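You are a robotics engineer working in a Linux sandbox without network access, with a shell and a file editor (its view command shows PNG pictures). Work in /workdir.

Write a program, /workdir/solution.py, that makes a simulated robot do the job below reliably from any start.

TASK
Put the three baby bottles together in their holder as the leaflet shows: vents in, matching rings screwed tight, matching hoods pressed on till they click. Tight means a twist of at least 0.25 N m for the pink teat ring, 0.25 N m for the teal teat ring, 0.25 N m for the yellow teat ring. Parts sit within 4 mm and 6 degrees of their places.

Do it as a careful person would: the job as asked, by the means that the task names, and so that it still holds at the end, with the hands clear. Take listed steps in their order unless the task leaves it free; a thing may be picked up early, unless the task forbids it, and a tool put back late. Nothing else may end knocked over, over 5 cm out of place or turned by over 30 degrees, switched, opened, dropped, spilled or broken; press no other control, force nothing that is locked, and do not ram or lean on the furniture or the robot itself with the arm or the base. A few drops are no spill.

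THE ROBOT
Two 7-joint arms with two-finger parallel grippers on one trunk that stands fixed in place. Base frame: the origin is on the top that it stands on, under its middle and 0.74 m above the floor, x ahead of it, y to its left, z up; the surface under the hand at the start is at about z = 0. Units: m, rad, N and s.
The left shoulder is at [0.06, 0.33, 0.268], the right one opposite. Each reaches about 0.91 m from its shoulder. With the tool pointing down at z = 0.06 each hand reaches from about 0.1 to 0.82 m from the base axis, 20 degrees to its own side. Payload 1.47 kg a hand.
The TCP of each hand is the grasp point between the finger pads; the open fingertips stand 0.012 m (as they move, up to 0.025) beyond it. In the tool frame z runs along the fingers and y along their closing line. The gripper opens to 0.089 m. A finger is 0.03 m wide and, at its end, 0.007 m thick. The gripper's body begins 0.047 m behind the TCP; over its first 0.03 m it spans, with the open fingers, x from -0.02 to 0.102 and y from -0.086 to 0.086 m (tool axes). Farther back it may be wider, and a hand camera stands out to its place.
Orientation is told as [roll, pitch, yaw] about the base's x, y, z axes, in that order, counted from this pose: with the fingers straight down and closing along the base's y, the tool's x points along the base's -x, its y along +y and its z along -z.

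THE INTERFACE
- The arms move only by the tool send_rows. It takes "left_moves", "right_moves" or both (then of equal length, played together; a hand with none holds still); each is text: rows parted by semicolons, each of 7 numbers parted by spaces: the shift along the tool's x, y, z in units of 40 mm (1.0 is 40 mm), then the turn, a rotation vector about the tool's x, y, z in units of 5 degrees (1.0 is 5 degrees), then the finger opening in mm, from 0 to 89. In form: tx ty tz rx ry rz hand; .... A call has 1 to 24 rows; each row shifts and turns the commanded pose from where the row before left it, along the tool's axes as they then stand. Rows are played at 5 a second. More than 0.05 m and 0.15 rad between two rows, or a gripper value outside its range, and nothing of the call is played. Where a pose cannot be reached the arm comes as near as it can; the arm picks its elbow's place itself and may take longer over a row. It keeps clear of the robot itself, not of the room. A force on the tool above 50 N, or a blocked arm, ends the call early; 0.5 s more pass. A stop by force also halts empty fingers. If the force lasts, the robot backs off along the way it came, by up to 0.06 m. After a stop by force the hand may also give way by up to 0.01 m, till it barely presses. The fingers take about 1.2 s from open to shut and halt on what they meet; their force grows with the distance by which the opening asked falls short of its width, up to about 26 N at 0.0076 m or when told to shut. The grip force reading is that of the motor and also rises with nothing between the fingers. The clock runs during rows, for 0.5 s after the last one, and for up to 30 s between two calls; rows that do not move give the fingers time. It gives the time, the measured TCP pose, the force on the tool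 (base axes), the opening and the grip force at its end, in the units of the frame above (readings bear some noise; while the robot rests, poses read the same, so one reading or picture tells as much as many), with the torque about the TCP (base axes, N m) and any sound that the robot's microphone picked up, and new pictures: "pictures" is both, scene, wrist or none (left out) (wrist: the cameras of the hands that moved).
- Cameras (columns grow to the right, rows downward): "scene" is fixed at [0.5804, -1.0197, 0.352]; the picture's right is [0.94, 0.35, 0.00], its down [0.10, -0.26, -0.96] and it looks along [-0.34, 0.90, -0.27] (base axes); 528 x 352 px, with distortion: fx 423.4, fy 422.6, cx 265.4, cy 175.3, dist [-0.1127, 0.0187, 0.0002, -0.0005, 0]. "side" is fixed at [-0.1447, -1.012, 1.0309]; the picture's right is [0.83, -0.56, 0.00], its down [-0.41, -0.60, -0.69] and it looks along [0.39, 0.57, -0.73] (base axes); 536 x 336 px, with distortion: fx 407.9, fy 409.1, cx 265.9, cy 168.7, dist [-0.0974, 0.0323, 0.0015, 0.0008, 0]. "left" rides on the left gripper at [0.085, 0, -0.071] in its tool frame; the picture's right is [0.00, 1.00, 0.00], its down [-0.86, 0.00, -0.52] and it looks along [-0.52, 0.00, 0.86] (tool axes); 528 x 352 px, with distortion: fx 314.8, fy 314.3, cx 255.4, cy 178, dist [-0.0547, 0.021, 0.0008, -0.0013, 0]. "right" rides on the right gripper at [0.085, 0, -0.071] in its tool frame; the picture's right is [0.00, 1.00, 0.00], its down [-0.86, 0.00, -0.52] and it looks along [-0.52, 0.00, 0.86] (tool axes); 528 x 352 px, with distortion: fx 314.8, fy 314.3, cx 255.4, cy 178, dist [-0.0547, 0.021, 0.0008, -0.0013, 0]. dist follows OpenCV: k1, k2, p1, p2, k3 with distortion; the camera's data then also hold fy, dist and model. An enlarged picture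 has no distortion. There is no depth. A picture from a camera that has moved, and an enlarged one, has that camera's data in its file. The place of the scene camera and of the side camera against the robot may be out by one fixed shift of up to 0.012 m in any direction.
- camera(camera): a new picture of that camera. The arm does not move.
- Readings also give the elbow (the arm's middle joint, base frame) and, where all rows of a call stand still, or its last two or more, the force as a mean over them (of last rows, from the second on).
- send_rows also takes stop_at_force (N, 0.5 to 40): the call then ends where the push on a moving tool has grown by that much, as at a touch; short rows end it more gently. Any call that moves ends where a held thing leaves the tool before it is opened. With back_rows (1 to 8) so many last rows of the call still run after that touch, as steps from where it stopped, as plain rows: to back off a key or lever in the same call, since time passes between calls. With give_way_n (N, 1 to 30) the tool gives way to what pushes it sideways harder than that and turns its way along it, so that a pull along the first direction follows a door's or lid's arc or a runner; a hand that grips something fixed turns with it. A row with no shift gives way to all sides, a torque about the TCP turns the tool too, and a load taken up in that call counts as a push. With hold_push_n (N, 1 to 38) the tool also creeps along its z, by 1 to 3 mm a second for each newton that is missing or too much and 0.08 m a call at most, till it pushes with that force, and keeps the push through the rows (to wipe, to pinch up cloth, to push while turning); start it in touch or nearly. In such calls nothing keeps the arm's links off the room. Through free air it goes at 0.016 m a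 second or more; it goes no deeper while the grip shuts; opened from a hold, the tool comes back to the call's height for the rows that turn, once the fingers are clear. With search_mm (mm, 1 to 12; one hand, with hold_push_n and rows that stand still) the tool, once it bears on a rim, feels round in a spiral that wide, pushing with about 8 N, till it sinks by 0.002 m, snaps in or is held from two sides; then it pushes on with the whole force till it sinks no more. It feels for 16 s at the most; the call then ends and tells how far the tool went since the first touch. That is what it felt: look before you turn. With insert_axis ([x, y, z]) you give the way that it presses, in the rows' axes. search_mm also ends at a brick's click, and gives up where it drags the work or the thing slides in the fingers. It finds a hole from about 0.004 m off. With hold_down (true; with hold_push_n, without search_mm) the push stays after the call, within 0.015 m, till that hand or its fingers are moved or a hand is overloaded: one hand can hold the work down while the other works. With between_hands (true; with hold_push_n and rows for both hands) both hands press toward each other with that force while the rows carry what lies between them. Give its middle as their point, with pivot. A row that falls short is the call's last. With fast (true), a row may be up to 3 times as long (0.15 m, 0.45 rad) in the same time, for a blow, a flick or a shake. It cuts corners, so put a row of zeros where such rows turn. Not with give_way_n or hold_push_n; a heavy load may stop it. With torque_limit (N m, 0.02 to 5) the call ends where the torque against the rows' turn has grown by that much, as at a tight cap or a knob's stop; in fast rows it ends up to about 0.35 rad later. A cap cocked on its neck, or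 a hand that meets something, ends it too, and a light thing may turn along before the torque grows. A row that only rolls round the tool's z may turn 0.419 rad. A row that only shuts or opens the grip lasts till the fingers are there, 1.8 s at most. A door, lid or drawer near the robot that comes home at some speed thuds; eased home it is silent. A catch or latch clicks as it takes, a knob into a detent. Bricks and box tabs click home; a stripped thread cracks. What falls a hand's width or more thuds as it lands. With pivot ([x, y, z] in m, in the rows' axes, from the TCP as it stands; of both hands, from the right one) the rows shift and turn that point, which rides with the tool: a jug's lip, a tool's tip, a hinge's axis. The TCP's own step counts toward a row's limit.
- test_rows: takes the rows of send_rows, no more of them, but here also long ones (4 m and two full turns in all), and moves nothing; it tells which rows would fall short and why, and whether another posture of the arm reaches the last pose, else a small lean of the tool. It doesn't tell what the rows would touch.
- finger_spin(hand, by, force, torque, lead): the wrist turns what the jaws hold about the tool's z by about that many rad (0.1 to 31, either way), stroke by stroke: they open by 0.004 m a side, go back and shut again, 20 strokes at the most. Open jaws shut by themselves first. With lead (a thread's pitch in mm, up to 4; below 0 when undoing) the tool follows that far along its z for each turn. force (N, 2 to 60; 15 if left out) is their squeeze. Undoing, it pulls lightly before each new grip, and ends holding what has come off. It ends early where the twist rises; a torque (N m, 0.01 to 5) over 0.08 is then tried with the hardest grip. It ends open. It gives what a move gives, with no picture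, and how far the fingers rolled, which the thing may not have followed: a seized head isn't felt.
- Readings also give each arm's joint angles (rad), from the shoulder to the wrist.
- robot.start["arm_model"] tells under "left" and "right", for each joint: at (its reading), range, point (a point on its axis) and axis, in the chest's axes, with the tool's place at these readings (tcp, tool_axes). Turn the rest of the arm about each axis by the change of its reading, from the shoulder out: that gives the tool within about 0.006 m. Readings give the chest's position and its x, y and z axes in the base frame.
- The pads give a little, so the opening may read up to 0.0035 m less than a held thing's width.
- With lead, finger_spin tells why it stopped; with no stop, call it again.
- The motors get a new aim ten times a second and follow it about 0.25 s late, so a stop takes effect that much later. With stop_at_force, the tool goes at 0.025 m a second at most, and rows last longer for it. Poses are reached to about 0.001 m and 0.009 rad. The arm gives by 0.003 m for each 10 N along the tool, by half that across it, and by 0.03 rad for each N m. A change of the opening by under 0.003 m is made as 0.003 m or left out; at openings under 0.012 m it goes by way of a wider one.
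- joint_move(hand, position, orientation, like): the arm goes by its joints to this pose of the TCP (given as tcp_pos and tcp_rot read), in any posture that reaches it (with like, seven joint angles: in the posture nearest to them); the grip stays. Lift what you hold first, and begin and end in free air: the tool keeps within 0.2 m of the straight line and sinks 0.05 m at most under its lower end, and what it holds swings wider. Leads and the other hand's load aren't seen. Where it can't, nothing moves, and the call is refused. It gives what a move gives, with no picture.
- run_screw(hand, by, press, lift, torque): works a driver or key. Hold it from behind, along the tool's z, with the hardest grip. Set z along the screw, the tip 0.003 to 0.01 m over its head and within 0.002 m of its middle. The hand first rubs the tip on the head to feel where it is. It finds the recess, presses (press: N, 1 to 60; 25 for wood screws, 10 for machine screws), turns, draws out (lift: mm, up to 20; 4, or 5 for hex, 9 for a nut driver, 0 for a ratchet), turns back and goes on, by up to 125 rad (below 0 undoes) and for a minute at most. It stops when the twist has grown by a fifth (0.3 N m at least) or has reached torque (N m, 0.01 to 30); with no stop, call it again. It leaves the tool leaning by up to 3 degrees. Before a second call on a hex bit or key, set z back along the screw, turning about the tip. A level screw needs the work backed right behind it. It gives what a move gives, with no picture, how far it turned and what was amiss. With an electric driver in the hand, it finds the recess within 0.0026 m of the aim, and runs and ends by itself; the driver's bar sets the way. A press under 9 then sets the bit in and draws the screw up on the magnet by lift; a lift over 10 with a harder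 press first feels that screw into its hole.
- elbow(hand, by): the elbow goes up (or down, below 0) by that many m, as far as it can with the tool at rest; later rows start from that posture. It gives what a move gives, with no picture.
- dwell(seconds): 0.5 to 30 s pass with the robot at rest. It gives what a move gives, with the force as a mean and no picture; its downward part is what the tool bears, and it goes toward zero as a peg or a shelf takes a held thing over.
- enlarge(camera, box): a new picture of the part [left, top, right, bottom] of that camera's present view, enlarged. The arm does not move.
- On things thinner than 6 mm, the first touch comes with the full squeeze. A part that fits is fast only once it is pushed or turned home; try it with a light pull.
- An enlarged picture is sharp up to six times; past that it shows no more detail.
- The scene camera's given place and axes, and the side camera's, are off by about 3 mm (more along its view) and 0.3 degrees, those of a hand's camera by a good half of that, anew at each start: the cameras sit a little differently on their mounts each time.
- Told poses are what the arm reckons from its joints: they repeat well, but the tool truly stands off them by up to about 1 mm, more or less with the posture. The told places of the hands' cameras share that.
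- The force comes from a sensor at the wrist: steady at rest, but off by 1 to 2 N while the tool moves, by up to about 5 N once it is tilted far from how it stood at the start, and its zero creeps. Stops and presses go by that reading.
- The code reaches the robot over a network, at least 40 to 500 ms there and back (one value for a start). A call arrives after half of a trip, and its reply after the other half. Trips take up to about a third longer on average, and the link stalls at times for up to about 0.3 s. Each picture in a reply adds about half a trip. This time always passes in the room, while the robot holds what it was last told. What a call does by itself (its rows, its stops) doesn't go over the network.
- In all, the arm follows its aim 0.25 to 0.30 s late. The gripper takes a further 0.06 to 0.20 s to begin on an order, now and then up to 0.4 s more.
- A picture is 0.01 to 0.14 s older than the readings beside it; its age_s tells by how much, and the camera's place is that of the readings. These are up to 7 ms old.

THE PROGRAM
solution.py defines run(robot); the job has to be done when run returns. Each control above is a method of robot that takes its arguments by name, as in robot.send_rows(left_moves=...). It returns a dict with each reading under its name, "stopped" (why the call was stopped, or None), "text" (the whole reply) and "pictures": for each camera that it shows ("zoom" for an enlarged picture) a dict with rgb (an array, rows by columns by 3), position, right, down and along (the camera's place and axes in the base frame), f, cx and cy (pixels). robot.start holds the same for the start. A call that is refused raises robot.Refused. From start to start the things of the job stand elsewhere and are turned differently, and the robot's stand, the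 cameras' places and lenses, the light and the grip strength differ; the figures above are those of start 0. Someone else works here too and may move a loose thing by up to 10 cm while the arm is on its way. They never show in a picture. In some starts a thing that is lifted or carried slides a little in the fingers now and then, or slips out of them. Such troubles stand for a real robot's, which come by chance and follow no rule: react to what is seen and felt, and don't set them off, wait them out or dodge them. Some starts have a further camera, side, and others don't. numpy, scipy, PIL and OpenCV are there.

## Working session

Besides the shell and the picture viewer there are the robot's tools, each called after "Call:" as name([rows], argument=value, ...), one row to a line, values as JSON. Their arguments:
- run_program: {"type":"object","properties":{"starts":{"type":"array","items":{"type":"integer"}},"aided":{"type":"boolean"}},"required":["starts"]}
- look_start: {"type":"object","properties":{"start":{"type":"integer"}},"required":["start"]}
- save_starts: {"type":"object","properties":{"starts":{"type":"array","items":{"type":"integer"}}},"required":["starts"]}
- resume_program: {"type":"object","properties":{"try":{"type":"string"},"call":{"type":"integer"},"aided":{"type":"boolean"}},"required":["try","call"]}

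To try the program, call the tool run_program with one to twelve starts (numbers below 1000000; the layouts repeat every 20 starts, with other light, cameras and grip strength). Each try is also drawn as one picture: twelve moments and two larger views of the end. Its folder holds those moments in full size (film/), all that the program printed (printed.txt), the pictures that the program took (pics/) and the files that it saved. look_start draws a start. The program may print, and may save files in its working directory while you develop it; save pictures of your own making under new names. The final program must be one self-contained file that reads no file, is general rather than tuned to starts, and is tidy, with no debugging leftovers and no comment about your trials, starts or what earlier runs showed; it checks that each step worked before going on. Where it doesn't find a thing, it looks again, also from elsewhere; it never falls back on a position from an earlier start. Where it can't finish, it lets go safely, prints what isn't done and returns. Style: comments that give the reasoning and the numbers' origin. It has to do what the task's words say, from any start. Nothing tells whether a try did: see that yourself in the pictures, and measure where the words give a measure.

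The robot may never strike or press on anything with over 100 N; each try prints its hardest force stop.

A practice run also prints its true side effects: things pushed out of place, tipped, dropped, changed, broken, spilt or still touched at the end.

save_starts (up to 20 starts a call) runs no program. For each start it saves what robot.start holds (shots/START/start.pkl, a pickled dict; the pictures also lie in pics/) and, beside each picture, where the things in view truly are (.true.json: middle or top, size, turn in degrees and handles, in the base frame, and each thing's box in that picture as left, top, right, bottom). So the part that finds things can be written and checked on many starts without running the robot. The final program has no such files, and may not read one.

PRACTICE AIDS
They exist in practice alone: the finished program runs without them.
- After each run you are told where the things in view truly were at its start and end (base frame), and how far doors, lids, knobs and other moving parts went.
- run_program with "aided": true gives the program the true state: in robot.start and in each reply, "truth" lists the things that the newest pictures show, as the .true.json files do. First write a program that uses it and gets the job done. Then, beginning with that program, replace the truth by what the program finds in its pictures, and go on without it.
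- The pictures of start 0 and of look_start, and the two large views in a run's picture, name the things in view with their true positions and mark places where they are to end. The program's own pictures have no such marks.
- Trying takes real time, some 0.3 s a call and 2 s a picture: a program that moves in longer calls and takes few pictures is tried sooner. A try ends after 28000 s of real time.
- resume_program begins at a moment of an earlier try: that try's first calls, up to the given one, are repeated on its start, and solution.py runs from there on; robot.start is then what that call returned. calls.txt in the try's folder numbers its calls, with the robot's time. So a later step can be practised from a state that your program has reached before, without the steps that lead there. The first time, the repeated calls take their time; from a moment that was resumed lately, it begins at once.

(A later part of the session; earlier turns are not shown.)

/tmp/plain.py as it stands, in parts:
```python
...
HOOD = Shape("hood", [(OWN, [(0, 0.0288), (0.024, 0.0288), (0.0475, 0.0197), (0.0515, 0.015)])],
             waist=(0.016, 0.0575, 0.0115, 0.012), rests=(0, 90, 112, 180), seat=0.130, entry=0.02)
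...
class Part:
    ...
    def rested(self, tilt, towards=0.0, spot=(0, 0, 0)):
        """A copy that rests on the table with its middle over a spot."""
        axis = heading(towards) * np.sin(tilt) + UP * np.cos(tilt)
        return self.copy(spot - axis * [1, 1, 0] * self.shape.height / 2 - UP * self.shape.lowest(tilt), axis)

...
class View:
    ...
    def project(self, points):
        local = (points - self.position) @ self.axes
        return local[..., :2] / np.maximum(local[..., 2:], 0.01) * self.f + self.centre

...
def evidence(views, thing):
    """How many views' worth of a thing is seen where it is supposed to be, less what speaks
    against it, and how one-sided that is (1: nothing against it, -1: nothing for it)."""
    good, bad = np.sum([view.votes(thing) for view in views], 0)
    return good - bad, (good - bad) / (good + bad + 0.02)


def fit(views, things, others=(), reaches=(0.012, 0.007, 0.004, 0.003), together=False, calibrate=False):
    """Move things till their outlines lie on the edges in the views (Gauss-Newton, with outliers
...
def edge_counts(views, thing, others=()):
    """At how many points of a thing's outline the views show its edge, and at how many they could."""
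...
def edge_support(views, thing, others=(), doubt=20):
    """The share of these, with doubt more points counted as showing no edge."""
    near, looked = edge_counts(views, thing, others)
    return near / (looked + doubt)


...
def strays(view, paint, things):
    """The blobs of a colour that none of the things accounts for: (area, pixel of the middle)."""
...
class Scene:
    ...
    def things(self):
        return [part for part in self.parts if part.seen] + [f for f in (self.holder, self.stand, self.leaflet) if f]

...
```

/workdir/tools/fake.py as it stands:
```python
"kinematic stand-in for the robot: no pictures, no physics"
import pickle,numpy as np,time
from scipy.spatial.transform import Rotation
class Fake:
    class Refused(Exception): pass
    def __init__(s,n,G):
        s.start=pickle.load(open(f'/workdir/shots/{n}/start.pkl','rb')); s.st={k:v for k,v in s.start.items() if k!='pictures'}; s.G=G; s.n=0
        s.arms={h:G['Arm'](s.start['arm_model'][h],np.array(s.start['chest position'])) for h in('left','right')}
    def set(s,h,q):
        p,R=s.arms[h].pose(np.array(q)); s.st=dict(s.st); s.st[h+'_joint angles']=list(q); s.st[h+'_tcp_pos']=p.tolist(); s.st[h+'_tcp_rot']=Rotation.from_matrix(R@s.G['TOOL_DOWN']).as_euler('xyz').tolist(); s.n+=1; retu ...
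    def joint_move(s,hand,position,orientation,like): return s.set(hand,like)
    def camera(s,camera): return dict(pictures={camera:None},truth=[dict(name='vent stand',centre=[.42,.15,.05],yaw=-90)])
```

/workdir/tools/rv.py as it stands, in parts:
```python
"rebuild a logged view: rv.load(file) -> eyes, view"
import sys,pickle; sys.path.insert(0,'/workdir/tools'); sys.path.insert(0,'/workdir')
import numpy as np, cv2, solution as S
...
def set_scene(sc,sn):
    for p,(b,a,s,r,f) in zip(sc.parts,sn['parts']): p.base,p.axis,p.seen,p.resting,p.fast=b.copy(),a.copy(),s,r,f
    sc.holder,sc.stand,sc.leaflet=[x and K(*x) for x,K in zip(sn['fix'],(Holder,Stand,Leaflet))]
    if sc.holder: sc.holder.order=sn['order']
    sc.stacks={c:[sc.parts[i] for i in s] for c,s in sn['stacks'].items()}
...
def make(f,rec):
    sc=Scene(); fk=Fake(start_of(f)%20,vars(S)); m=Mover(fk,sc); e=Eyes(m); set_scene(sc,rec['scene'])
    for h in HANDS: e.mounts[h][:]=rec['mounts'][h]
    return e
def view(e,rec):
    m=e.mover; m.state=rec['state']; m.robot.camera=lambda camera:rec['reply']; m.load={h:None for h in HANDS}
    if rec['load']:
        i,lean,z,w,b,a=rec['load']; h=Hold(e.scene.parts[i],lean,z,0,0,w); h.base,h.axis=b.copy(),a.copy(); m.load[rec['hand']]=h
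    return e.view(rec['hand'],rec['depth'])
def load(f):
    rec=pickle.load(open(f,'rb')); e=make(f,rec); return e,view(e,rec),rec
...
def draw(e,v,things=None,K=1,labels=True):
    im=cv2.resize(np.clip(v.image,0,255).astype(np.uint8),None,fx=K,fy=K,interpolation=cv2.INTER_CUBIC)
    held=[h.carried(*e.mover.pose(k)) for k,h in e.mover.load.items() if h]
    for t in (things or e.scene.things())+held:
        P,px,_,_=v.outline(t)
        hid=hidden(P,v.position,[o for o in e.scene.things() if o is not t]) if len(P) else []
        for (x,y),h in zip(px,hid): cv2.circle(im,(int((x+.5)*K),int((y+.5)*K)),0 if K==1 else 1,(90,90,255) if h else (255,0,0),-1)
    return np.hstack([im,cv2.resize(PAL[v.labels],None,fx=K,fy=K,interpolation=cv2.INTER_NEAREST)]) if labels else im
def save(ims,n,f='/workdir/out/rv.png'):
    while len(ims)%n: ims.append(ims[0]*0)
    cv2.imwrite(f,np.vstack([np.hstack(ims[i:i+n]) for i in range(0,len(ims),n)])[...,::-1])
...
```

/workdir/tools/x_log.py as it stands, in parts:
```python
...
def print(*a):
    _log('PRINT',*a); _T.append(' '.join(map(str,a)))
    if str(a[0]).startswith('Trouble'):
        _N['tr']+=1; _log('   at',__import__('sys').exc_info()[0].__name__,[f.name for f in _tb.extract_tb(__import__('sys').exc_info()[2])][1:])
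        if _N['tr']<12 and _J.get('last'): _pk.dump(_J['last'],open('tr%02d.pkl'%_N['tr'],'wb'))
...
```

```bash
cd /workdir && grep -v "    rows" runs/031_start1/log.txt | grep -n -A60 "slipped" | cut -c1-260 | head -90; ls runs/031_start1/*.pkl | grep -v "/v0"
```

```text
18: 149.4    12 #72 PRINT Trouble: the teal bottle has slipped out.
19- 149.4    12 #72    at Trouble ['step', 'g', 'pick', 'withdraw', 'check_loads']
20- 149.4    12 #72 survey
21- 192.0    15 #94   surveyed 10 unseen [] {'pink': 1, 'teal': 0, 'yellow': 0} ['yellow', 'teal', 'pink']
22- 192.0    15 #94   err [ 0.4 -0.8] dyaw 0.2 ['[ 0.1 -0.3  0. ] tilt 0/0', '[-0.1  0.4  0. ] tilt 0/0', '[-0.7  0.6 -0.1] tilt 0/0', '[-0.8  0.6 -1. ] tilt 79/79', '[-0.3  0.8 -2.1] tilt 78/79', '[-0.8  0.4 -0.5] tilt 80/80', '[ 0.4  0.2 -0.8] tilt 0/0', '[-
23- 192.0    15 #94 pick left teal bottle lean 0 cost 0.1 at [0.2869 0.1224 0.0851] 
24- 205.5    15 #99 approach left teal bottle lean 0 cost 0.1 at [0.2869 0.1224 0.0851]
25- 206.3    15 #101    look 8 teal bottle moved [-0.2 -0.7  0. ] ev 0.55/0.95 edge 85/91 err [-0.3 -0.3  0. ] tilt 0/0
26- 207.5    15 #103    look 9 teal bottle moved [0.1 0.2 0. ] ev 0.58/0.96 edge 102/108 err [-0.2 -0.1  0.1] tilt 0/0
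27- 215.6    16 #107 put left teal bottle lean 0 cost 0.1 at [ 0.3084 -0.0928  0.0931] teal
28- 218.4    16 #110    load teal bottle moved [0.3 0.2 0.3] 0.2 deg sup 0.83 err [-0.2 -0.5 -0.4] tilt 0/0
29- 218.4    16 #110    look 10 holder moved [-0.3 -0.4  0. ] ev 0.55/0.88 edge 80/80 err [ 0.1 -1.2] dyaw -0.1
30- 220.2    16 #112    load teal bottle moved [ 0. -0.  0.] 0.0 deg sup 0.86 err [ 0.3 -0.1  0.9] tilt 0/0
31- 220.2    16 #112    look 11 holder moved [-0.3 -1.1  0. ] ev 0.46/0.91 edge 75/76 err [-0.2 -2.3] dyaw -0.3
32- 232.6    16 #123    look 12 teal bottle moved [-0.6  0.7  0. ] ev 0.30/0.56 edge 41/53 err [-0.8  0.4  0. ] tilt 0/0
33- 232.6    16 #123 pick left yellow bottle lean 0 cost 0.0 at [0.4753 0.1416 0.085 ] 
34- 235.6    16 #125 approach left yellow bottle lean 0 cost 0.0 at [0.4753 0.1416 0.085 ]
35- 236.4    16 #127    look 13 yellow bottle moved [ 0.1 -1.   0.1] ev 0.60/0.97 edge 85/91 err [-0.6 -0.4 -0. ] tilt 0/0
36- 237.6    16 #129    look 14 yellow bottle moved [ 0.3 -0.3  0.1] ev 0.62/0.97 edge 105/109 err [-0.2 -0.7  0. ] tilt 0/0
37- 245.7    17 #133 put left yellow bottle lean 0 cost 0.0 at [ 0.2954 -0.1794  0.0931] yellow
38- 248.3    17 #136    load yellow bottle moved [0.1 0.1 0.1] 0.1 deg sup 0.87 err [-0.1 -0.3  0.4] tilt 0/0
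39- 248.3    17 #136    look 15 holder moved [0.6 0.8 0. ] ev 0.42/0.80 edge 81/84 err [ 0.3 -1.5] dyaw 0.0
40- 250.1    17 #138    load yellow bottle moved [0.  0.  0.1] 0.0 deg sup 0.87 err [-0.4 -1.   0.1] tilt 0/0
41- 250.1    17 #138    look 16 holder moved [ 0.2 -0.1  0. ] ev 0.27/0.90 edge 60/62 err [ 0.5 -1.6] dyaw 0.1
42- 257.3    17 #144    look 17 yellow bottle moved [-0.4  0.1  0. ] ev 0.44/0.77 edge 49/57 err [-0.8 -0.6  0. ] tilt 0/0
43- 257.3    19 #144 pick left blue vent lean -40 cost 1.0 at [0.2106 0.427  0.0327] 
44- 263.8    19 #146 approach left blue vent lean -40 cost 1.0 at [0.2106 0.427  0.0327]
45- 264.6    19 #148    look 18 blue vent moved [ 0.4  0.2 -0.2] ev 0.92/0.96 edge 94/94 err [-0.4  0.8 -1.2] tilt 79/79
46- 266.3    19 #150    look 19 blue vent moved [-0.1  0.1  0.3] ev 0.92/0.96 edge 140/140 err [-0.5  0.9 -0.9] tilt 79/79
47- 274.1    19 #154 put left blue vent lean -40 cost 0.6 at [ 0.3248 -0.0148  0.1563] pink
48- 281.1    19 #160    load blue vent moved [-1.5  0.1  1.6] 1.7 deg sup 0.77 err [-1.1  1.4 -0.4] tilt 2/1
49- 281.1    19 #160    look 20 pink bottle moved [0. 0. 0.] ev 0.00/0.00 edge 0/0 err [ 0.1 -0.3  0. ] tilt 0/0
50- 282.4    19 #162    load blue vent moved [-0.6 -0.   0.9] 0.6 deg sup 0.77 err [-1.8  2.2  0.6] tilt 1/1
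51- 282.4    19 #162    look 21 pink bottle moved [0. 0. 0.] ev 0.00/0.00 edge 0/0 err [ 0.1 -0.3  0. ] tilt 0/0
52- 291.9    19 #168    look 22 blue vent moved [-0.4 -0.9  0. ] ev 0.15/0.28 edge 27/42 err [-0.3 -1.2 -0.5] tilt 0/0
53- 291.9    19 #168 PRINT Trouble: something has been moved.
54- 291.9    19 #168    at Trouble ['step', 'deliver', 'g', 'put', '_lk', 'look', 'check_round']
55- 291.9    19 #168 survey
56- 338.4    22 #191   surveyed 10 unseen [] {'pink': 2, 'teal': 1, 'yellow': 1} ['yellow', 'teal', 'pink']
57- 338.4    22 #191   err [ 0.5 -0.5] dyaw 0.2 ['[ 0.1 -0.3  0. ] tilt 0/0', '[-0.2  0.9  0. ] tilt 0/0', '[ 0.1 -0.3  0. ] tilt 0/0', '[ 0.1 -0.3 -0.5] tilt 0/0', '[-0.4  0.8 -2.8] tilt 77/79', '[-0.9  0.2  0.5] tilt 80/80', '[ 0.1  0.4 -0.9] tilt 0/0', '[ 0
58- 338.4    23 #191 pick left blue vent lean -50 cost 0.6 at [0.5219 0.4073 0.0342] 
59- 355.3    23 #195 approach left blue vent lean -50 cost 0.6 at [0.5219 0.4073 0.0342]
60- 356.1    23 #197    look 23 blue vent moved [ 0.4 -0.7 -0.2] ev 0.93/0.97 edge 106/106 err [-0.4 -0.5  0.3] tilt 80/80
61- 357.7    23 #199    look 24 blue vent moved [ 0.4  0.2 -0.1] ev 0.84/0.96 edge 146/146 err [-0.  -0.3  0.2] tilt 80/80
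62- 365.6    23 #203 put left blue vent lean -50 cost 0.9 at [ 0.319  -0.0946  0.1553] teal
63- 374.0    23 #209    load blue vent moved [-0.8  0.1  1.1] 0.1 deg sup 0.90 err [-1.6  0.1 -0.1] tilt 0/0
64- 374.0    23 #209    look 25 teal bottle moved [0. 0. 0.] ev 0.00/0.00 edge 0/0 err [-0.2  0.9  0. ] tilt 0/0
65- 375.2    23 #211    load blue vent moved [-0.7 -0.   1. ] 0.4 deg sup 0.91 err [-2.3 -0.3  0.5] tilt 0/0
66- 375.2    23 #211    look 26 teal bottle moved [0. 0. 0.] ev 0.00/0.00 edge 0/0 err [-0.2  0.9  0. ] tilt 0/0
67- 384.7    24 #217    look 27 blue vent moved [ 0.3 -0.6  0. ] ev 0.13/0.23 edge 41/41 err [ 1.1 -0.7 -0.5] tilt 0/0
68- 384.7    25 #217 pick left blue vent lean 135 cost 2.6 at [0.329  0.5293 0.0283] 
69- 396.4    25 #221 approach left blue vent lean 135 cost 2.6 at [0.329  0.5293 0.0283]
70- 397.2    25 #223    look 28 blue vent moved [ 0.3 -1.5  2. ] ev 0.97/0.98 edge 101/101 err [-0.1 -0.7 -0.8] tilt 78/79
71- 399.0    25 #225    look 29 blue vent moved [-0.2  0.2  0.5] ev 0.83/0.98 edge 162/163 err [-0.3 -0.5 -0.3] tilt 78/79
72- 406.9    26 #229 put left blue vent lean 135 cost 2.0 at [0.424  0.15   0.0309] 
73- 420.9    26 #238    load blue vent moved [-0.3 -0.   0.5] 0.3 deg sup 0.37 err [ 0.9 -0.1 -1.4] tilt 79/80
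74- 422.8    26 #240    load blue vent moved [-0.3  0.   0.2] 0.4 deg sup 0.33 err [ 1.1 -0.2 -0.8] tilt 79/80
75- 429.9    26 #246    look 32 blue vent moved [-0.7 -0.6  0. ] ev 0.96/0.98 edge 102/102 err [ 0.3 -0.6  0.8] tilt 79/79
76- 429.9    27 #246 pick left blue vent lean -40 cost 0.8 at [0.4446 0.1497 0.0345] 
77- 437.0    27 #249 approach left blue vent lean -40 cost 0.8 at [0.4446 0.1497 0.0345]
78- 437.8    27 #251    look 33 blue vent moved [-0.6  0.1 -0.8] ev 0.88/0.95 edge 94/94 err [-0.3 -0.5 -0. ] tilt 79/79
--
159: 988.4    48 #608 PRINT Trouble: the teal hood has slipped out.
160- 988.4    48 #608    at Trouble ['withdraw', 'check_loads']
161- 988.4    48 #608 survey
162-1032.1    51 #630   surveyed 10 unseen [] {'pink': 4, 'teal': 3, 'yellow': 3} ['yellow', 'teal', 'pink']
163-1032.1    51 #630   err [ 0.6 -0.3] dyaw 0.3 ['[-0.1 -0.   0. ] tilt 0/0', '[0.5 0.2 0. ] tilt 0/0', '[ 1.2 -0.3  0. ] tilt 0/0', '[-0.1 -0.   0.5] tilt 0/0', '[ 1.2 -0.3  0.5] tilt 0/0', '[ 1.5 -0.8  0.5] tilt 0/0', '[-0.1 -0.   0.8] tilt 0/0', '[0.5 0.2 
164-1032.1    53 #630 pick right teal hood lean -60 cost 0.7 at [ 0.5428 -0.043   0.0315] 
165-1050.0    53 #635 approach right teal hood lean -60 cost 0.7 at [ 0.5428 -0.043   0.0315]
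166-1050.8    53 #637    look 74 teal hood moved [ 0.2 -3.7 -0.2] ev 0.71/0.69 edge 59/89 err [-5.   7.1  1.2] tilt 88/112
167-1052.4    53 #639    look 75 teal hood moved [ 1.  -1.7 -1.8] ev 0.73/0.70 edge 84/129 err [-4.   5.4 -0.5] tilt 90/112
168-1058.6    53 #642 PRINT Trouble: the fingers have missed the teal hood.
169-1058.6    53 #642    at Trouble ['step', 'g', 'pick', 'close_on']
170-1063.5    53 #645 survey
171-1109.0    56 #668   surveyed 10 unseen [] {'pink': 4, 'teal': 3, 'yellow': 3} ['yellow', 'teal', 'pink']
172-1109.0    56 #668   err [0.6 0.3] dyaw 0.4 ['[-0.3  0.5  0. ] tilt 0/0', '[0.3 0.7 0. ] tilt 0/0', '[1.2 0.4 0. ] tilt 0/0', '[-0.3  0.5  0.5] tilt 0/0', '[1.2 0.4 0.5] tilt 0/0', '[ 1.3 -0.3  0.5] tilt 0/0', '[-0.3  0.5  0.8] tilt 0/0', '[0.3 0.7 0.8] til
173-1109.0    58 #668 pick right teal hood lean -60 cost 0.8 at [ 0.5476 -0.0473  0.0282] 
174-1125.8    58 #673 approach right teal hood lean -60 cost 0.8 at [ 0.5476 -0.0473  0.0282]
175-1126.7    58 #675    look 76 teal hood moved [0.3 1.5 1.8] ev 0.70/0.69 edge 56/88 err [-5.   6.7  0. ] tilt 88/112
176-1128.3    58 #677    look 77 teal hood moved [ 0.2 -1.4 -1.8] ev 0.75/0.72 edge 83/129 err [-4.8  5.3 -1.8] tilt 86/112
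177-1134.9    58 #680 PRINT Trouble: the fingers have missed the teal hood.
178-1134.9    58 #680    at Trouble ['step', 'g', 'pick', 'close_on']
179-1139.4    58 #683 survey
180-1185.5    61 #706   surveyed 10 unseen [] {'pink': 4, 'teal': 3, 'yellow': 3} ['yellow', 'teal', 'pink']
181-1185.5    61 #706   err [0.9 0.2] dyaw 0.3 ['[-0.2  0.3  0. ] tilt 0/0', '[0.3 0.6 0. ] tilt 0/0', '[1.3 0.3 0. ] tilt 0/0', '[-0.2  0.3  0.5] tilt 0/0', '[1.3 0.3 0.5] tilt 0/0', '[ 1.3 -0.4  0.5] tilt 0/0', '[-0.2  0.3  0.8] tilt 0/0', '[0.3 0.6 0.8] til
182-1185.5    62 #706 pick left teal hood lean 72 cost 0.7 at [ 0.5515 -0.0478  0.029 ] 
183-1192.6    62 #708 approach left teal hood lean 72 cost 0.7 at [ 0.5515 -0.0478  0.029 ]
184-1193.4    62 #710    look 78 teal hood moved [ 1.6 -0.6 -4.6] ev 0.69/0.62 edge 53/97 err [-2.4  7.4 -8.2] tilt 88/110
185-1193.4    62 #710 PRINT Trouble: the teal hood is a little off.
186-1193.4    62 #710    at Replan ['step', 'g', 'pick', 'g', 'approach', 'corrected']
runs/031_start1/sv02.pkl
runs/031_start1/sv03.pkl
runs/031_start1/sv04.pkl
runs/031_start1/tr01.pkl
runs/031_start1/tr02.pkl
runs/031_start1/tr03.pkl
runs/031_start1/tr04.pkl
runs/031_start1/tr05.pkl
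runs/031_start1/tr06.pkl
runs/031_start1/tr07.pkl
runs/031_start1/tr08.pkl
runs/031_start1/tr09.pkl
```

```bash
cd /workdir && cat > /tmp/a.py <<'E'
import sys; sys.path.insert(0,'/workdir/tools')
from rv import *
f='runs/031_start1/sv04.pkl'; D=pickle.load(open(f,'rb'))
e=make(f,D['views'][0]); V=[view(e,r) for r in D['views']]; set_scene(e.scene,D['post'])
T=[t for r in D['views'] for t in r['reply']['truth'] if t['name']=='teal bottle hood']; print(len(T),T[0])
c=np.array(T[0]['centre']); hood=e.scene.parts[10]; print(hood,hood.middle,hood.axis)
others=[t for t in e.scene.things() if t is not hood]
ims=[]
for v in V:
    px=v.project(c)
    if (px>30).all() and (px<v.size-30).all():
        x,y=px.astype(int); im=draw(e,v); w=v.size[0]
        ims.append(cv2.resize(np.hstack([im[y-30:y+30,x-30:x+30],im[y-30:y+30,w+x-30:w+x+30]]),None,fx=4,fy=4,interpolation=cv2.INTER_NEAREST))
save(ims,3)
print('found',evidence(V,hood),edge_counts(V,hood,others))
R=[]
for tilt in HOOD.rests:
  for tw in np.arange(0,2*np.pi,7 if np.sin(tilt)<.3 else np.pi/8):
    g=hood.rested(tilt,tw,c*[1,1,0]); e0=evidence(V,g)[0]; fit(V,[g],others); R.append((evidence(V,g)[0]*(0.3+edge_support(V,g,others)),np.degrees(tilt).round(),np.degrees(tw).round(),round(e0,2),np.round(evidence(V,g),2),edge_counts(V,g,others),np.degrees(g.tilt).round(),g.axis.round(2),((g.middle-c)*1e3).round(1)))
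for r in sorted(R,key=lambda r:-r[0])[:14]: print(*r)
for v in V: print([(round(a*1e4),cc.round()) for a,cc in strays(v,hood.paint,others)], v.project(c).round())
E
python3 /tmp/a.py; grep -v "    rows" runs/030_start12/log.txt | grep -B8 -A8 "not in its place" | cut -c1-220
```

```text
10 {'name': 'teal bottle hood', 'centre': [0.551, -0.054, 0.026], 'size': [0.058, 0.058, 0.051], 'yaw': 28.0, 'tilt': 112, 'foot_top_z': [-0.021, 0.074]}
teal hood [ 0.5458 -0.0432  0.0275] [-0.997   0.0777 -0.0051]
found (np.float64(1.3930447422573902), np.float64(0.7257569144262483)) (np.int64(56), np.int64(87))
1.5459941275182263 112.0 292.0 1.4 [1.44 0.95] (np.int64(82), np.int64(86)) 111.0 [ 0.21 -0.91 -0.36] [ 0.5 -0.3  0.7]
1.538108715132963 112.0 270.0 1.37 [1.44 0.95] (np.int64(81), np.int64(85)) 111.0 [ 0.11 -0.93 -0.36] [-0.2 -0.6  0.4]
1.4522706708665893 112.0 247.0 0.85 [1.42 0.95] (np.int64(76), np.int64(85)) 111.0 [ 0.03 -0.93 -0.37] [-0.6 -0.4  0.3]
1.3095126801122954 90.0 292.0 1.28 [1.32 0.88] (np.int64(73), np.int64(86)) 91.0 [ 0.27 -0.96 -0.02] [0.4 1.5 2.2]
1.2271846083366746 90.0 270.0 1.17 [1.28 0.84] (np.int64(70), np.int64(86)) 92.0 [ 0.05 -1.   -0.03] [-0.   1.1  1.9]
1.1942889781662356 112.0 90.0 0.41 [1.31 0.78] (np.int64(65), np.int64(86)) 111.0 [ 0.    0.94 -0.35] [-1.3 10.9 -0.3]
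1.1572389489758126 112.0 315.0 1.14 [1.28 0.82] (np.int64(66), np.int64(89)) 113.0 [ 0.47 -0.8  -0.38] [ 1.9 -0.9 -0.5]
1.0855006775377158 112.0 112.0 0.56 [1.3  0.75] (np.int64(57), np.int64(87)) 111.0 [-0.2   0.91 -0.36] [-1.5  9.8  0.1]
1.083047982717996 90.0 315.0 1.17 [1.31 0.82] (np.int64(57), np.int64(88)) 90.0 [ 0.64 -0.76  0.  ] [1.3 1.1 1. ]
1.0456135200428562 90.0 247.0 0.83 [1.21 0.76] (np.int64(60), np.int64(86)) 91.0 [-0.16 -0.99 -0.01] [0.  0.8 0.3]
0.9880753989057718 112.0 68.0 0.35 [1.15 0.7 ] (np.int64(60), np.int64(87)) 111.0 [ 0.35  0.86 -0.37] [0.5 9.2 0.6]
0.952492283540803 0.0 0.0 1.16 [1.2  0.59] (np.int64(55), np.int64(91)) 0.0 [-0. -0.  1.] [ 0.6  0.6 -0.3]
0.8881977128178484 90.0 112.0 0.52 [1.19 0.66] (np.int64(48), np.int64(87)) 91.0 [-0.33  0.94 -0.01] [-2.3  8.7  1.5]
0.8815299286130086 90.0 90.0 0.39 [1.15 0.67] (np.int64(50), np.int64(87)) 90.0 [ 0.1   1.   -0.01] [-0.3 10.3  2.3]
[(20, array([508., 255.]))] [506. 261.]
[] [-177. -127.]
[] [212. 265.]
[] [ 175. -127.]
[] [291. 260.]
[] [-57. 261.]
[] [ 786. -129.]
[(27, array([295., 314.]))] [296. 318.]
[] [ 433. -128.]
[(6, array([174., 251.]))] [159. 258.]
 204.6    14 #122    look 20 blue vent moved [ 0.2 -0.6  0. ] ev 0.50/0.77 edge 44/44 err [-0.  -0.1 -0.5] tilt 0/0
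 204.6    16 #122 pick left blue vent lean -15 cost 0.7 at [0.2989 0.3708 0.1188] 
 212.1    16 #125 approach left blue vent lean -15 cost 0.7 at [0.2989 0.3708 0.1188]
 213.1    16 #127    look 21 blue vent moved [ 0.7 -0.2  1.1] ev 0.79/0.91 edge 55/60 err [-0.5 -0.2  2.1] tilt 10/10
 214.6    16 #129    look 22 blue vent moved [-0.1  0.  -0.6] ev 0.75/0.89 edge 62/67 err [-0.6 -0.2  1.5] tilt 10/10
 223.4    16 #133 put left blue vent lean -15 cost 0.2 at [ 0.2353 -0.0619  0.1556] teal
 227.8    16 #136    load blue vent moved [-2.3  0.3  1.8] 1.7 deg sup 0.86 err [-0.   0.7 -0.2] tilt 2/0
 227.8    16 #136    look 23 teal bottle moved [0. 0. 0.] ev 0.06/0.56 edge 7/29 err [-0.2  0.6  0. ] tilt 0/0
 227.8    16 #136 PRINT Trouble: the teal bottle is not in its place.
 227.8    16 #136    at ['step', 'deliver', 'g', 'put', '_lk', 'look']
 229.2    17 #137 put left blue vent lean -15 cost 2.3 at [0.4436 0.1024 0.0323] 
 238.0    17 #142    load blue vent moved [-0.2 -0.2 -0.7] 1.1 deg sup 0.79 err [-0.1  1.2  1.9] tilt 78/74
 240.3    17 #144    load blue vent moved [-0.1  0.   0.2] 0.5 deg sup 0.80 err [0.1 1.6 1. ] tilt 78/75
 248.6    17 #150    look 26 blue vent moved [-1.1  2.   1.7] ev 0.98/0.98 edge 70/70 err [0.9 2.  2.5] tilt 79/80
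 248.6    17 #150 survey
 301.3    20 #172   surveyed 10 unseen [] {'pink': 2, 'teal': 1, 'yellow': 1} ['pink', 'teal', 'yellow']
 301.3    20 #172   err [-0. -1.] dyaw 0.6 ['[-0.1 -0.5  0. ] tilt 0/0', '[ 0.  -0.5  0. ] tilt 0/0', '[ 0.5 -0.2  0. ] tilt 0/0', '[-0.1 -0.5 -0.5] tilt 0/0', '[-0.1 -0.6 -0.8] tilt 79/80', '[-0.8 -0.2  0.5] tilt 82/82'
```

View /workdir/out/rv.png

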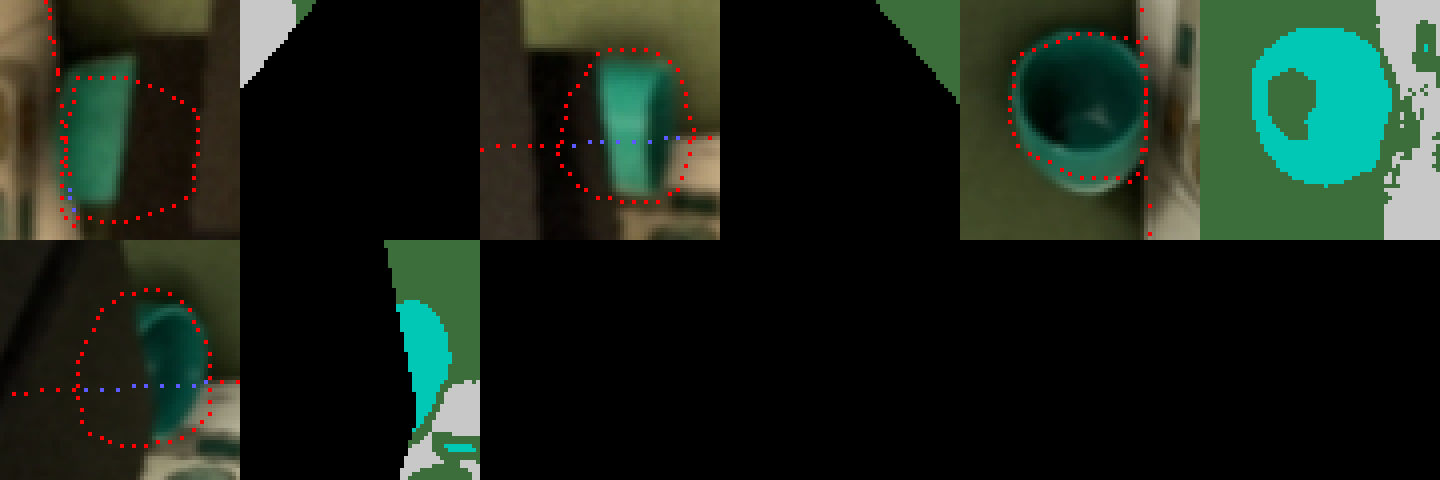

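```bash
cd /workdir && cat tools/pl.py tools/fake.py; grep -v OK out/pl_a.txt | cut -c1-250; echo; grep -v " OK" out/pl_b.txt | cut -c1-250
```

```text
"offline test of Job.step on random layouts (kinematics only): pl.py first last [drop probability]"
import sys,time,shutil,importlib,os; sys.path.insert(0,'/workdir/tools'); sys.path.insert(0,'/tmp')
import plain as S
from plain import *
from fake import Fake
class F(Fake):
    def send_rows(s,**a):
        h='left' if 'left_moves' in a else 'right'; s.st=dict(s.st); s.st[h+'_opening']=float(a[h+'_moves'].split()[-1])/1e3; return s.st
def free(sc,part,gap):
    sp=part.spheres(); feet=np.array([[.06,.33,0],[.06,-.33,0]])
    return (sc.distance(sp[:,:3],[part])-sp[:,3]).min()>gap and (norm((sp[:,None,:3]-feet)[...,:2])-sp[:,3:]).min()>.075+gap
def layout(sc,g):
    sc.leaflet=Leaflet((g.uniform(.56,.70),g.uniform(-.24,.14)),np.radians(g.uniform(-96,-84)))
    while 1:
        sc.holder=sc.stand=None
        h=Holder((g.uniform(.13,.39),g.uniform(-.2,.15)),np.radians(g.choice([90,-90])+g.normal()*6 if g.random()<.5 else g.uniform(-180,180)))
        st=Stand((g.uniform(.31,.47),g.uniform(.1,.4)),np.radians(g.uniform(-107,-82)))
        P=np.vstack([p for _,p in h.pieces()]+[h.to_world([[x,y,.01] for x in(-.06,0,.06) for y in(-.04,.04)])])
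        if sc.distance(P).min()>.04 and st.distance(P).min()>.04 and sc.distance(np.vstack([p for _,p in st.pieces()])).min()>.03 and norm((P[:,None]-[[.06,.33,0],[.06,-.33,0]])[...,:2]).min()>.12: break
    sc.holder,sc.stand=h,st; h.order=list(COLOURS)
    for p in sc.parts:
        box={BOTTLE:(.03,.49,-.19,.55),VENT:(.11,.56,-.17,.57)}.get(p.shape,(.07,.58,-.58,.05))
        while 1:
            c=p.rested(p.shape.rests[0],g.uniform(0,7),np.array([g.uniform(*box[:2]),g.uniform(*box[2:]),0]))
            if free(sc,c,.025): p.put(c); break
class J(Job):
    def go(s,h,q,op): s.mover.robot.set(h,q); s.mover.robot.st[h+'_opening']=s.mover.asked[h]=op; s.mover.state=s.mover.robot.st; s.mover.aim[h]=s.mover.pose(h)
    def note(s,k,w): s.o.append('%s%s%d/%.1f'%(k,w.hand[0].upper(),round(np.degrees(w.hold.lean)),w.cost))
    def pick(s,ways):
        w=s.reach(ways); s.note(w.hold.shape.name[0]+':',w); s.go(w.hand,w.q_lifted,w.hold.width); part=w.hold.part; part.seen=False
        if s.g.random()<s.drop:
            for _ in range(999):
                c=part.rested(s.g.choice([r for r in part.shape.rests if not(part.shape is VENT and r<.5)]),s.g.uniform(0,7),(part.middle+(s.scene.holder.base-part.middle)*s.g.random()+s.g.normal(size=3)*.07)*[1,1,0])
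                if free(s.scene,c,-.001) and c.middle[0]>-.05: part.put(c); s.o.append('DROP%d%s'%(np.degrees(c.tilt),c.middle[:2].round(2))); s.troubles.update([s.well]); return
        s.mover.load[w.hand]=w.hold
    def push(s,ways):
        w=s.reach(ways); s.note('PUSH',w); s.go(w.hand,w.q_lifted,w.opening); w.hold.part.base=w.hold.part.base+w.lift[-1]*[1,1,0]; s.troubles.update([s.well])
    def put(s,ways,colour=None):
        w=s.reach(ways,True); s.note('>' if colour else '>TABLE',w); s.mover.load[w.hand]=None; s.go(w.hand,w.q[-1],w.opening); p=w.hold.part
        p.put(s.scene.seat(p,colour) if colour else w.part)
        if colour: s.scene.stacks[colour].append(p); s.troubles[colour]=0
    def screw(s,plans,ring):
        w,L,st=s.take_places(plans); s.o.append('S%.2f'%L); ring.base[2]=RING_HOME
    def click(s,ways,hood): s.reach(ways)
    def make_room(s,pl,w): s.o.append('ROOM(%s)'%w); Job.make_room(s,pl,w)
def make(n,drop):
    j=J(F(n%20,vars(S))); j.mover.robot.st['stopped']=None; j.g=np.random.default_rng(n); j.drop=drop; layout(j.scene,j.g); j.eyes.survey=lambda:None; j.o=[]; j.mishaps=Trouble
    S.print=lambda *a:j.o.append('!'+a[0][9:]); return j
if __name__=='__main__':
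  for n in range(int(sys.argv[1]),int(sys.argv[2])):
    j=make(n,float(sys.argv[3])); t=time.process_time(); j.work(); h=j.scene.holder
    print(n,'OK' if all(j.stage(c)==4 for c in COLOURS) else 'FAIL','%ds'%(time.process_time()-t),h.base[:2].round(2),round(np.degrees(h.yaw)),' '.join(j.o),flush=True)
"kinematic stand-in for the robot: no pictures, no physics"
import pickle,numpy as np,time
from scipy.spatial.transform import Rotation
class Fake:
    class Refused(Exception): pass
    def __init__(s,n,G):
        s.start=pickle.load(open(f'/workdir/shots/{n}/start.pkl','rb')); s.st={k:v for k,v in s.start.items() if k!='pictures'}; s.G=G; s.n=0
        s.arms={h:G['Arm'](s.start['arm_model'][h],np.array(s.start['chest position'])) for h in('left','right')}
    def set(s,h,q):
        p,R=s.arms[h].pose(np.array(q)); s.st=dict(s.st); s.st[h+'_joint angles']=list(q); s.st[h+'_tcp_pos']=p.tolist(); s.st[h+'_tcp_rot']=Rotation.from_matrix(R@s.G['TOOL_DOWN']).as_euler('xyz').tolist(); s.n+=1; return s.st
    def joint_move(s,hand,position,orientation,like): return s.set(hand,like)
    def camera(s,camera): return dict(pictures={camera:None},truth=[dict(name='vent stand',centre=[.42,.15,.05],yaw=-90)])
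17 FAIL 217s [ 0.23 -0.12] -95 b:L-15/0.3 >L-15/0.2 b:L-15/0.2 >L-15/0.2 b:L-15/0.2 >L-15/0.3 v:R-40/0.9 >R-40/0.5 v:L-40/0.8 >L-40/0.6 v:L-110/0.9 >TABLEL-110/0.9 v:R-72/0.2 >R-72/1.7 t:R0/0.1 >R0/0.1 S2.00 t:R-15/1.0 >R-15/0.1 S0.50 t:R-15/0.2 >R-1
51 FAIL 396s [0.19 0.08] 101 b:L0/0.1 >L0/0.1 b:L0/0.0 >L0/0.1 b:R0/0.2 >R0/0.2 v:L-87/0.1 >L-87/2.5 v:L-50/0.5 >L-50/0.9 v:L-50/1.0 >L-50/0.9 t:R0/0.1 >R0/0.1 S2.00 t:R0/0.3 >R0/0.1 S2.00 t:R0/0.1 >R0/0.3 !there is no room to screw the ring on. !the
53 FAIL 355s [ 0.21 -0.09] 47 b:L0/0.1 >L0/0.4 b:L0/0.1 >L0/0.1 b:L-15/0.6 >L-15/0.3 v:L-50/0.7 >L-50/0.9 v:L-72/0.3 >L-72/1.8 v:L-50/2.2 >L-50/0.9 t:R-15/0.4 >R-15/0.2 !there is no room to screw the ring on. !there is no room to screw the ring on. !

102 FAIL 26s [0.22 0.07] 153 b:L0/0.1 >L0/0.1 b:L0/0.0 >L0/0.1 b:R0/0.2 DROP180[0.32 0.11] ROOM(yellow bottle) v:R-72/0.1 >TABLER-72/0.5 ROOM(yellow bottle) v:R72/0.6 >TABLER72/0.1 ROOM(yellow bottle) !the yellow bottle can't be reached. ROOM(yellow 
103 FAIL 160s [ 0.24 -0.14] 90 b:L-15/0.1 >L-15/0.2 b:L0/0.2 >L0/0.1 b:L-15/0.3 >L-15/0.1 v:L-50/0.5 >L-50/1.0 v:L-87/1.9 >L-87/2.6 v:L-40/0.7 DROP79[ 0.35 -0.14] v:R-50/1.7 >R-50/0.8 t:R0/0.1 >R0/0.3 !there is no room to screw the ring on. !there is
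108 FAIL 278s [ 0.22 -0.12] 89 b:L-15/0.6 >L-15/0.3 b:L0/0.1 >L0/0.0 b:L0/0.1 >L0/0.1 v:L-50/0.6 >L-50/0.9 v:L-72/0.1 >L-72/1.7 v:R-72/0.3 >R-72/1.7 t:R-15/0.2 >R-15/0.1 !there is no room to screw the ring on. !there is no room to screw the ring on. 
110 FAIL 38s [ 0.26 -0.12] -155 b:L-15/0.2 DROP0[0.34 0.13] b:L0/0.1 >L0/0.1 b:L0/0.1 >L0/0.1 b:L0/0.1 DROP90[0.52 0.3 ] b:L-40/1.1 >L-40/0.8 v:R-60/0.7 >R-60/1.2 v:L-40/0.7 >L-40/0.6 v:L-50/0.7 >L-50/1.0 t:R0/0.1 DROP0[ 0.51 -0.32] t:R0/0.0 >R0/0.0 
111 FAIL 160s [ 0.32 -0.17] -93 b:R0/0.1 >R0/0.1 b:L0/0.2 >L0/0.0 b:L0/0.1 >L0/0.1 v:L-50/0.9 DROP79[0.21 0.15] v:R-50/1.2 DROP180[0.25 0.1 ] v:L-72/1.3 >L-72/2.0 v:L-50/1.2 DROP180[ 0.2  -0.03] ROOM(blue vent) h:L-15/0.3 >TABLEL-15/0.2 ROOM(blue ven
112 FAIL 33s [0.26 0.06] -139 b:L-15/0.5 DROP0[0.37 0.19] b:L0/0.1 >L0/0.0 b:L0/0.3 DROP0[0.19 0.36] b:L-30/0.5 DROP90[0.12 0.15] b:L30/0.7 >L30/0.8 b:L-50/1.9 DROP180[0.23 0.15] ROOM(teal bottle) v:L-87/1.8 >TABLEL-87/0.3 ROOM(teal bottle) !the teal
114 FAIL 52s [0.31 0.01] -23 b:L0/0.3 >L0/0.1 b:L-15/0.4 >L-15/0.2 b:L0/0.5 >L0/0.1 v:L-60/0.6 >L-60/1.2 v:L-60/0.7 DROP180[0.33 0.1 ] v:L-40/0.7 >L-40/0.5 ROOM(blue vent) !the blue vent can't be reached. ROOM(blue vent) !the blue vent can't be reach
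116 FAIL 47s [ 0.21 -0.14] 158 b:L0/0.1 >L0/0.0 b:L0/0.2 >L0/0.1 b:L-15/0.2 DROP180[0.08 0.19] b:R-110/2.3 >TABLER-110/0.5 b:L-60/0.6 >L-60/1.9 v:R-50/0.7 >R-50/0.8 v:L72/0.1 DROP79[ 0.28 -0.02] v:R-50/0.7 >R-50/0.8 v:L-40/0.7 DROP180[0.41 0.18] ROOM
118 FAIL 39s [ 0.19 -0.01] -88 b:L0/0.1 >L0/0.1 b:L0/0.0 >L0/0.0 b:L0/0.0 >L0/0.0 v:L-40/1.0 >L-40/0.6 v:L-60/0.4 DROP180[0.2 0.2] v:L-40/0.7 >L-40/0.5 ROOM(blue vent) !the blue vent can't be reached. ROOM(blue vent) !the blue vent can't be reached. 
120 FAIL 47s [0.3 0. ] 16 b:L-15/0.5 >L-15/0.2 b:L0/0.4 >L0/0.1 b:L0/0.0 >L0/0.1 v:L-40/0.7 DROP180[0.47 0.2 ] v:L-72/0.8 >L-72/1.8 v:R-40/0.8 >R-40/0.6 ROOM(blue vent) !the blue vent can't be reached. ROOM(blue vent) !the blue vent can't be reached.
121 FAIL 36s [0.33 0.04] -29 b:L0/0.1 >L0/0.1 b:L-15/0.6 DROP180[0.21 0.23] b:L-15/0.2 >L-15/0.2 ROOM(teal bottle) !the teal bottle can't be reached. ROOM(teal bottle) !the teal bottle can't be reached. ROOM(teal bottle) !the teal bottle can't be rea
123 FAIL 123s [ 0.26 -0.11] -103 b:L-15/0.5 >L-15/0.1 b:L-15/0.4 DROP180[ 0.15 -0.15] b:L0/0.1 >L0/0.2 b:R-110/2.8 >TABLER-110/0.3 b:R-50/1.0 >R-50/1.4 v:L-72/0.4 DROP180[0.5  0.37] v:L-72/1.6 DROP180[0.26 0.21] v:L-72/0.8 >L-72/2.0 ROOM(blue vent) !
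124 FAIL 56s [ 0.22 -0.14] -87 b:L0/0.4 >L0/0.0 b:L0/0.3 >L0/0.1 b:L-15/0.5 >L-15/0.4 v:L-50/0.8 >L-50/0.9 v:L-72/0.2 >L-72/1.8 v:R-50/0.6 DROP180[ 0.33 -0.17] ROOM(blue vent) t:L0/0.2 >TABLEL0/0.1 ROOM(blue vent) !the blue vent can't be reached. ROO
127 FAIL 42s [ 0.24 -0.07] -148 b:R0/0.1 >R0/0.1 b:L0/0.1 >L0/0.2 b:L0/0.4 >L0/0.1 v:L87/1.7 >L87/2.7 v:R-72/0.2 DROP180[0.16 0.07] v:L-60/0.6 >L-60/1.2 ROOM(blue vent) !the blue vent can't be reached. ROOM(blue vent) !the blue vent can't be reached.
129 FAIL 43s [0.18 0.04] -93 b:L-15/0.3 >L-15/0.2 b:L0/0.2 >L0/0.0 b:L0/0.1 >L0/0.1 v:L-50/0.4 >L-50/0.8 v:L-40/1.2 DROP180[0.27 0.22] v:L-40/0.7 >L-40/0.6 ROOM(blue vent) !the blue vent can't be reached. ROOM(blue vent) !the blue vent can't be reach
130 FAIL 26s [0.24 0.06] -89 b:L0/0.1 >L0/0.2 b:L0/0.1 >L0/0.1 b:L-15/0.3 DROP0[0.33 0.07] b:L0/0.1 >L0/0.0 v:L-50/0.7 >L-50/0.9 v:L-60/1.3 >L-60/1.3 v:L-40/0.7 DROP79[0.35 0.42] v:L-40/0.8 DROP79[0.19 0.47] v:L-50/1.1 >L-50/1.4 t:R-15/0.6 >R-15/0.2 
131 FAIL 276s [ 0.17 -0.17] 141 b:L0/0.1 >L0/0.4 b:L-15/0.3 >L-15/0.3 b:L0/0.1 >L0/0.1 v:L-50/0.6 >L-50/0.9 v:L-60/0.5 >L-60/1.3 v:L-60/1.6 >L-60/1.3 t:R0/0.1 >R0/0.3 S2.00 t:R0/0.1 >R0/0.4 S2.00 t:R0/0.1 >R0/0.3 !there is no room to screw the ring o
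132 FAIL 37s [ 0.24 -0.02] -95 b:L0/0.1 DROP0[ 0.34 -0.04] b:L0/0.1 >L0/0.0 b:L0/0.0 DROP180[0.4  0.04] b:L0/0.1 >L0/0.1 b:L-110/2.0 >TABLEL-110/0.3 b:L-60/0.7 DROP90[ 0.38 -0.07] b:L-60/1.7 DROP180[ 0.12 -0.09] ROOM(teal bottle) h:R30/1.8 >TABLER30/
134 FAIL 280s [0.15 0.03] 97 b:L0/0.3 >L0/0.1 b:L0/0.1 >L0/0.1 b:L-15/0.3 >L-15/0.2 v:L-30/1.1 >L-30/0.4 v:L-50/1.5 >L-50/0.9 v:L-40/0.8 >L-40/0.6 t:R0/0.1 >R0/0.1 S2.00 t:R0/0.4 >R0/0.1 ROOM(teal teat ring) !the teal teat ring can't be reached. ROOM
140 FAIL 34s [0.16 0.05] -80 b:R0/0.1 >R0/0.1 b:L0/0.1 >L0/0.1 b:L-15/0.2 >L-15/0.2 v:L-50/1.4 >L-50/0.8 v:L-40/0.9 >L-40/0.6 v:L-40/0.7 >L-40/0.6 t:R0/0.1 >R0/0.1 S1.25 t:L0/0.1 >L0/0.1 ROOM(teal teat ring) !the teal teat ring can't be reached. ROOM
142 FAIL 37s [0.18 0.01] 116 b:L0/0.1 >L0/0.1 b:L-15/0.3 >L-15/0.3 b:L0/0.1 >L0/0.2 v:L-60/2.0 >L-60/1.3 v:L-40/0.7 DROP180[0.2  0.13] v:L-60/0.4 >L-60/1.2 ROOM(blue vent) t:L0/0.1 >TABLEL0/0.0 ROOM(blue vent) !the blue vent can't be reached. ROOM(bl
146 FAIL 73s [ 0.22 -0.16] 94 b:L-30/0.5 DROP180[0.22 0.21] b:L0/0.1 >L0/0.1 b:L-15/0.6 >L-15/0.2 b:L-110/3.0 DROP0[ 0.2 -0. ] b:R15/0.4 DROP180[ 0.14 -0.02] ROOM(pink bottle) v:L-87/1.0 DROP180[0.04 0.09] ROOM(pink bottle) !the pink bottle can't be 
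147 FAIL 46s [0.13 0.06] -89 b:L-15/0.2 >L-15/0.2 b:L0/0.1 >L0/0.1 b:L0/0.1 >L0/0.1 v:L-40/0.8 >L-40/0.6 v:L-60/0.8 DROP180[0.39 0.49] v:R-50/0.6 >R-50/0.8 ROOM(blue vent) !the blue vent can't be reached. ROOM(blue vent) !the blue vent can't be reach
149 FAIL 68s [ 0.32 -0.04] 95 b:L0/0.1 >L0/0.0 b:L-15/0.5 DROP180[0.18 0.13] b:L0/0.2 >L0/0.1 b:R-110/2.8 >TABLER-110/1.3 b:R-60/0.7 >R-60/1.8 v:R-72/0.1 DROP180[0.23 0.13] v:L-50/0.6 DROP79[ 0.23 -0.05] v:L-50/0.5 >L-50/1.1 PUSHL87/1.2 v:L72/0.6 >L7
```

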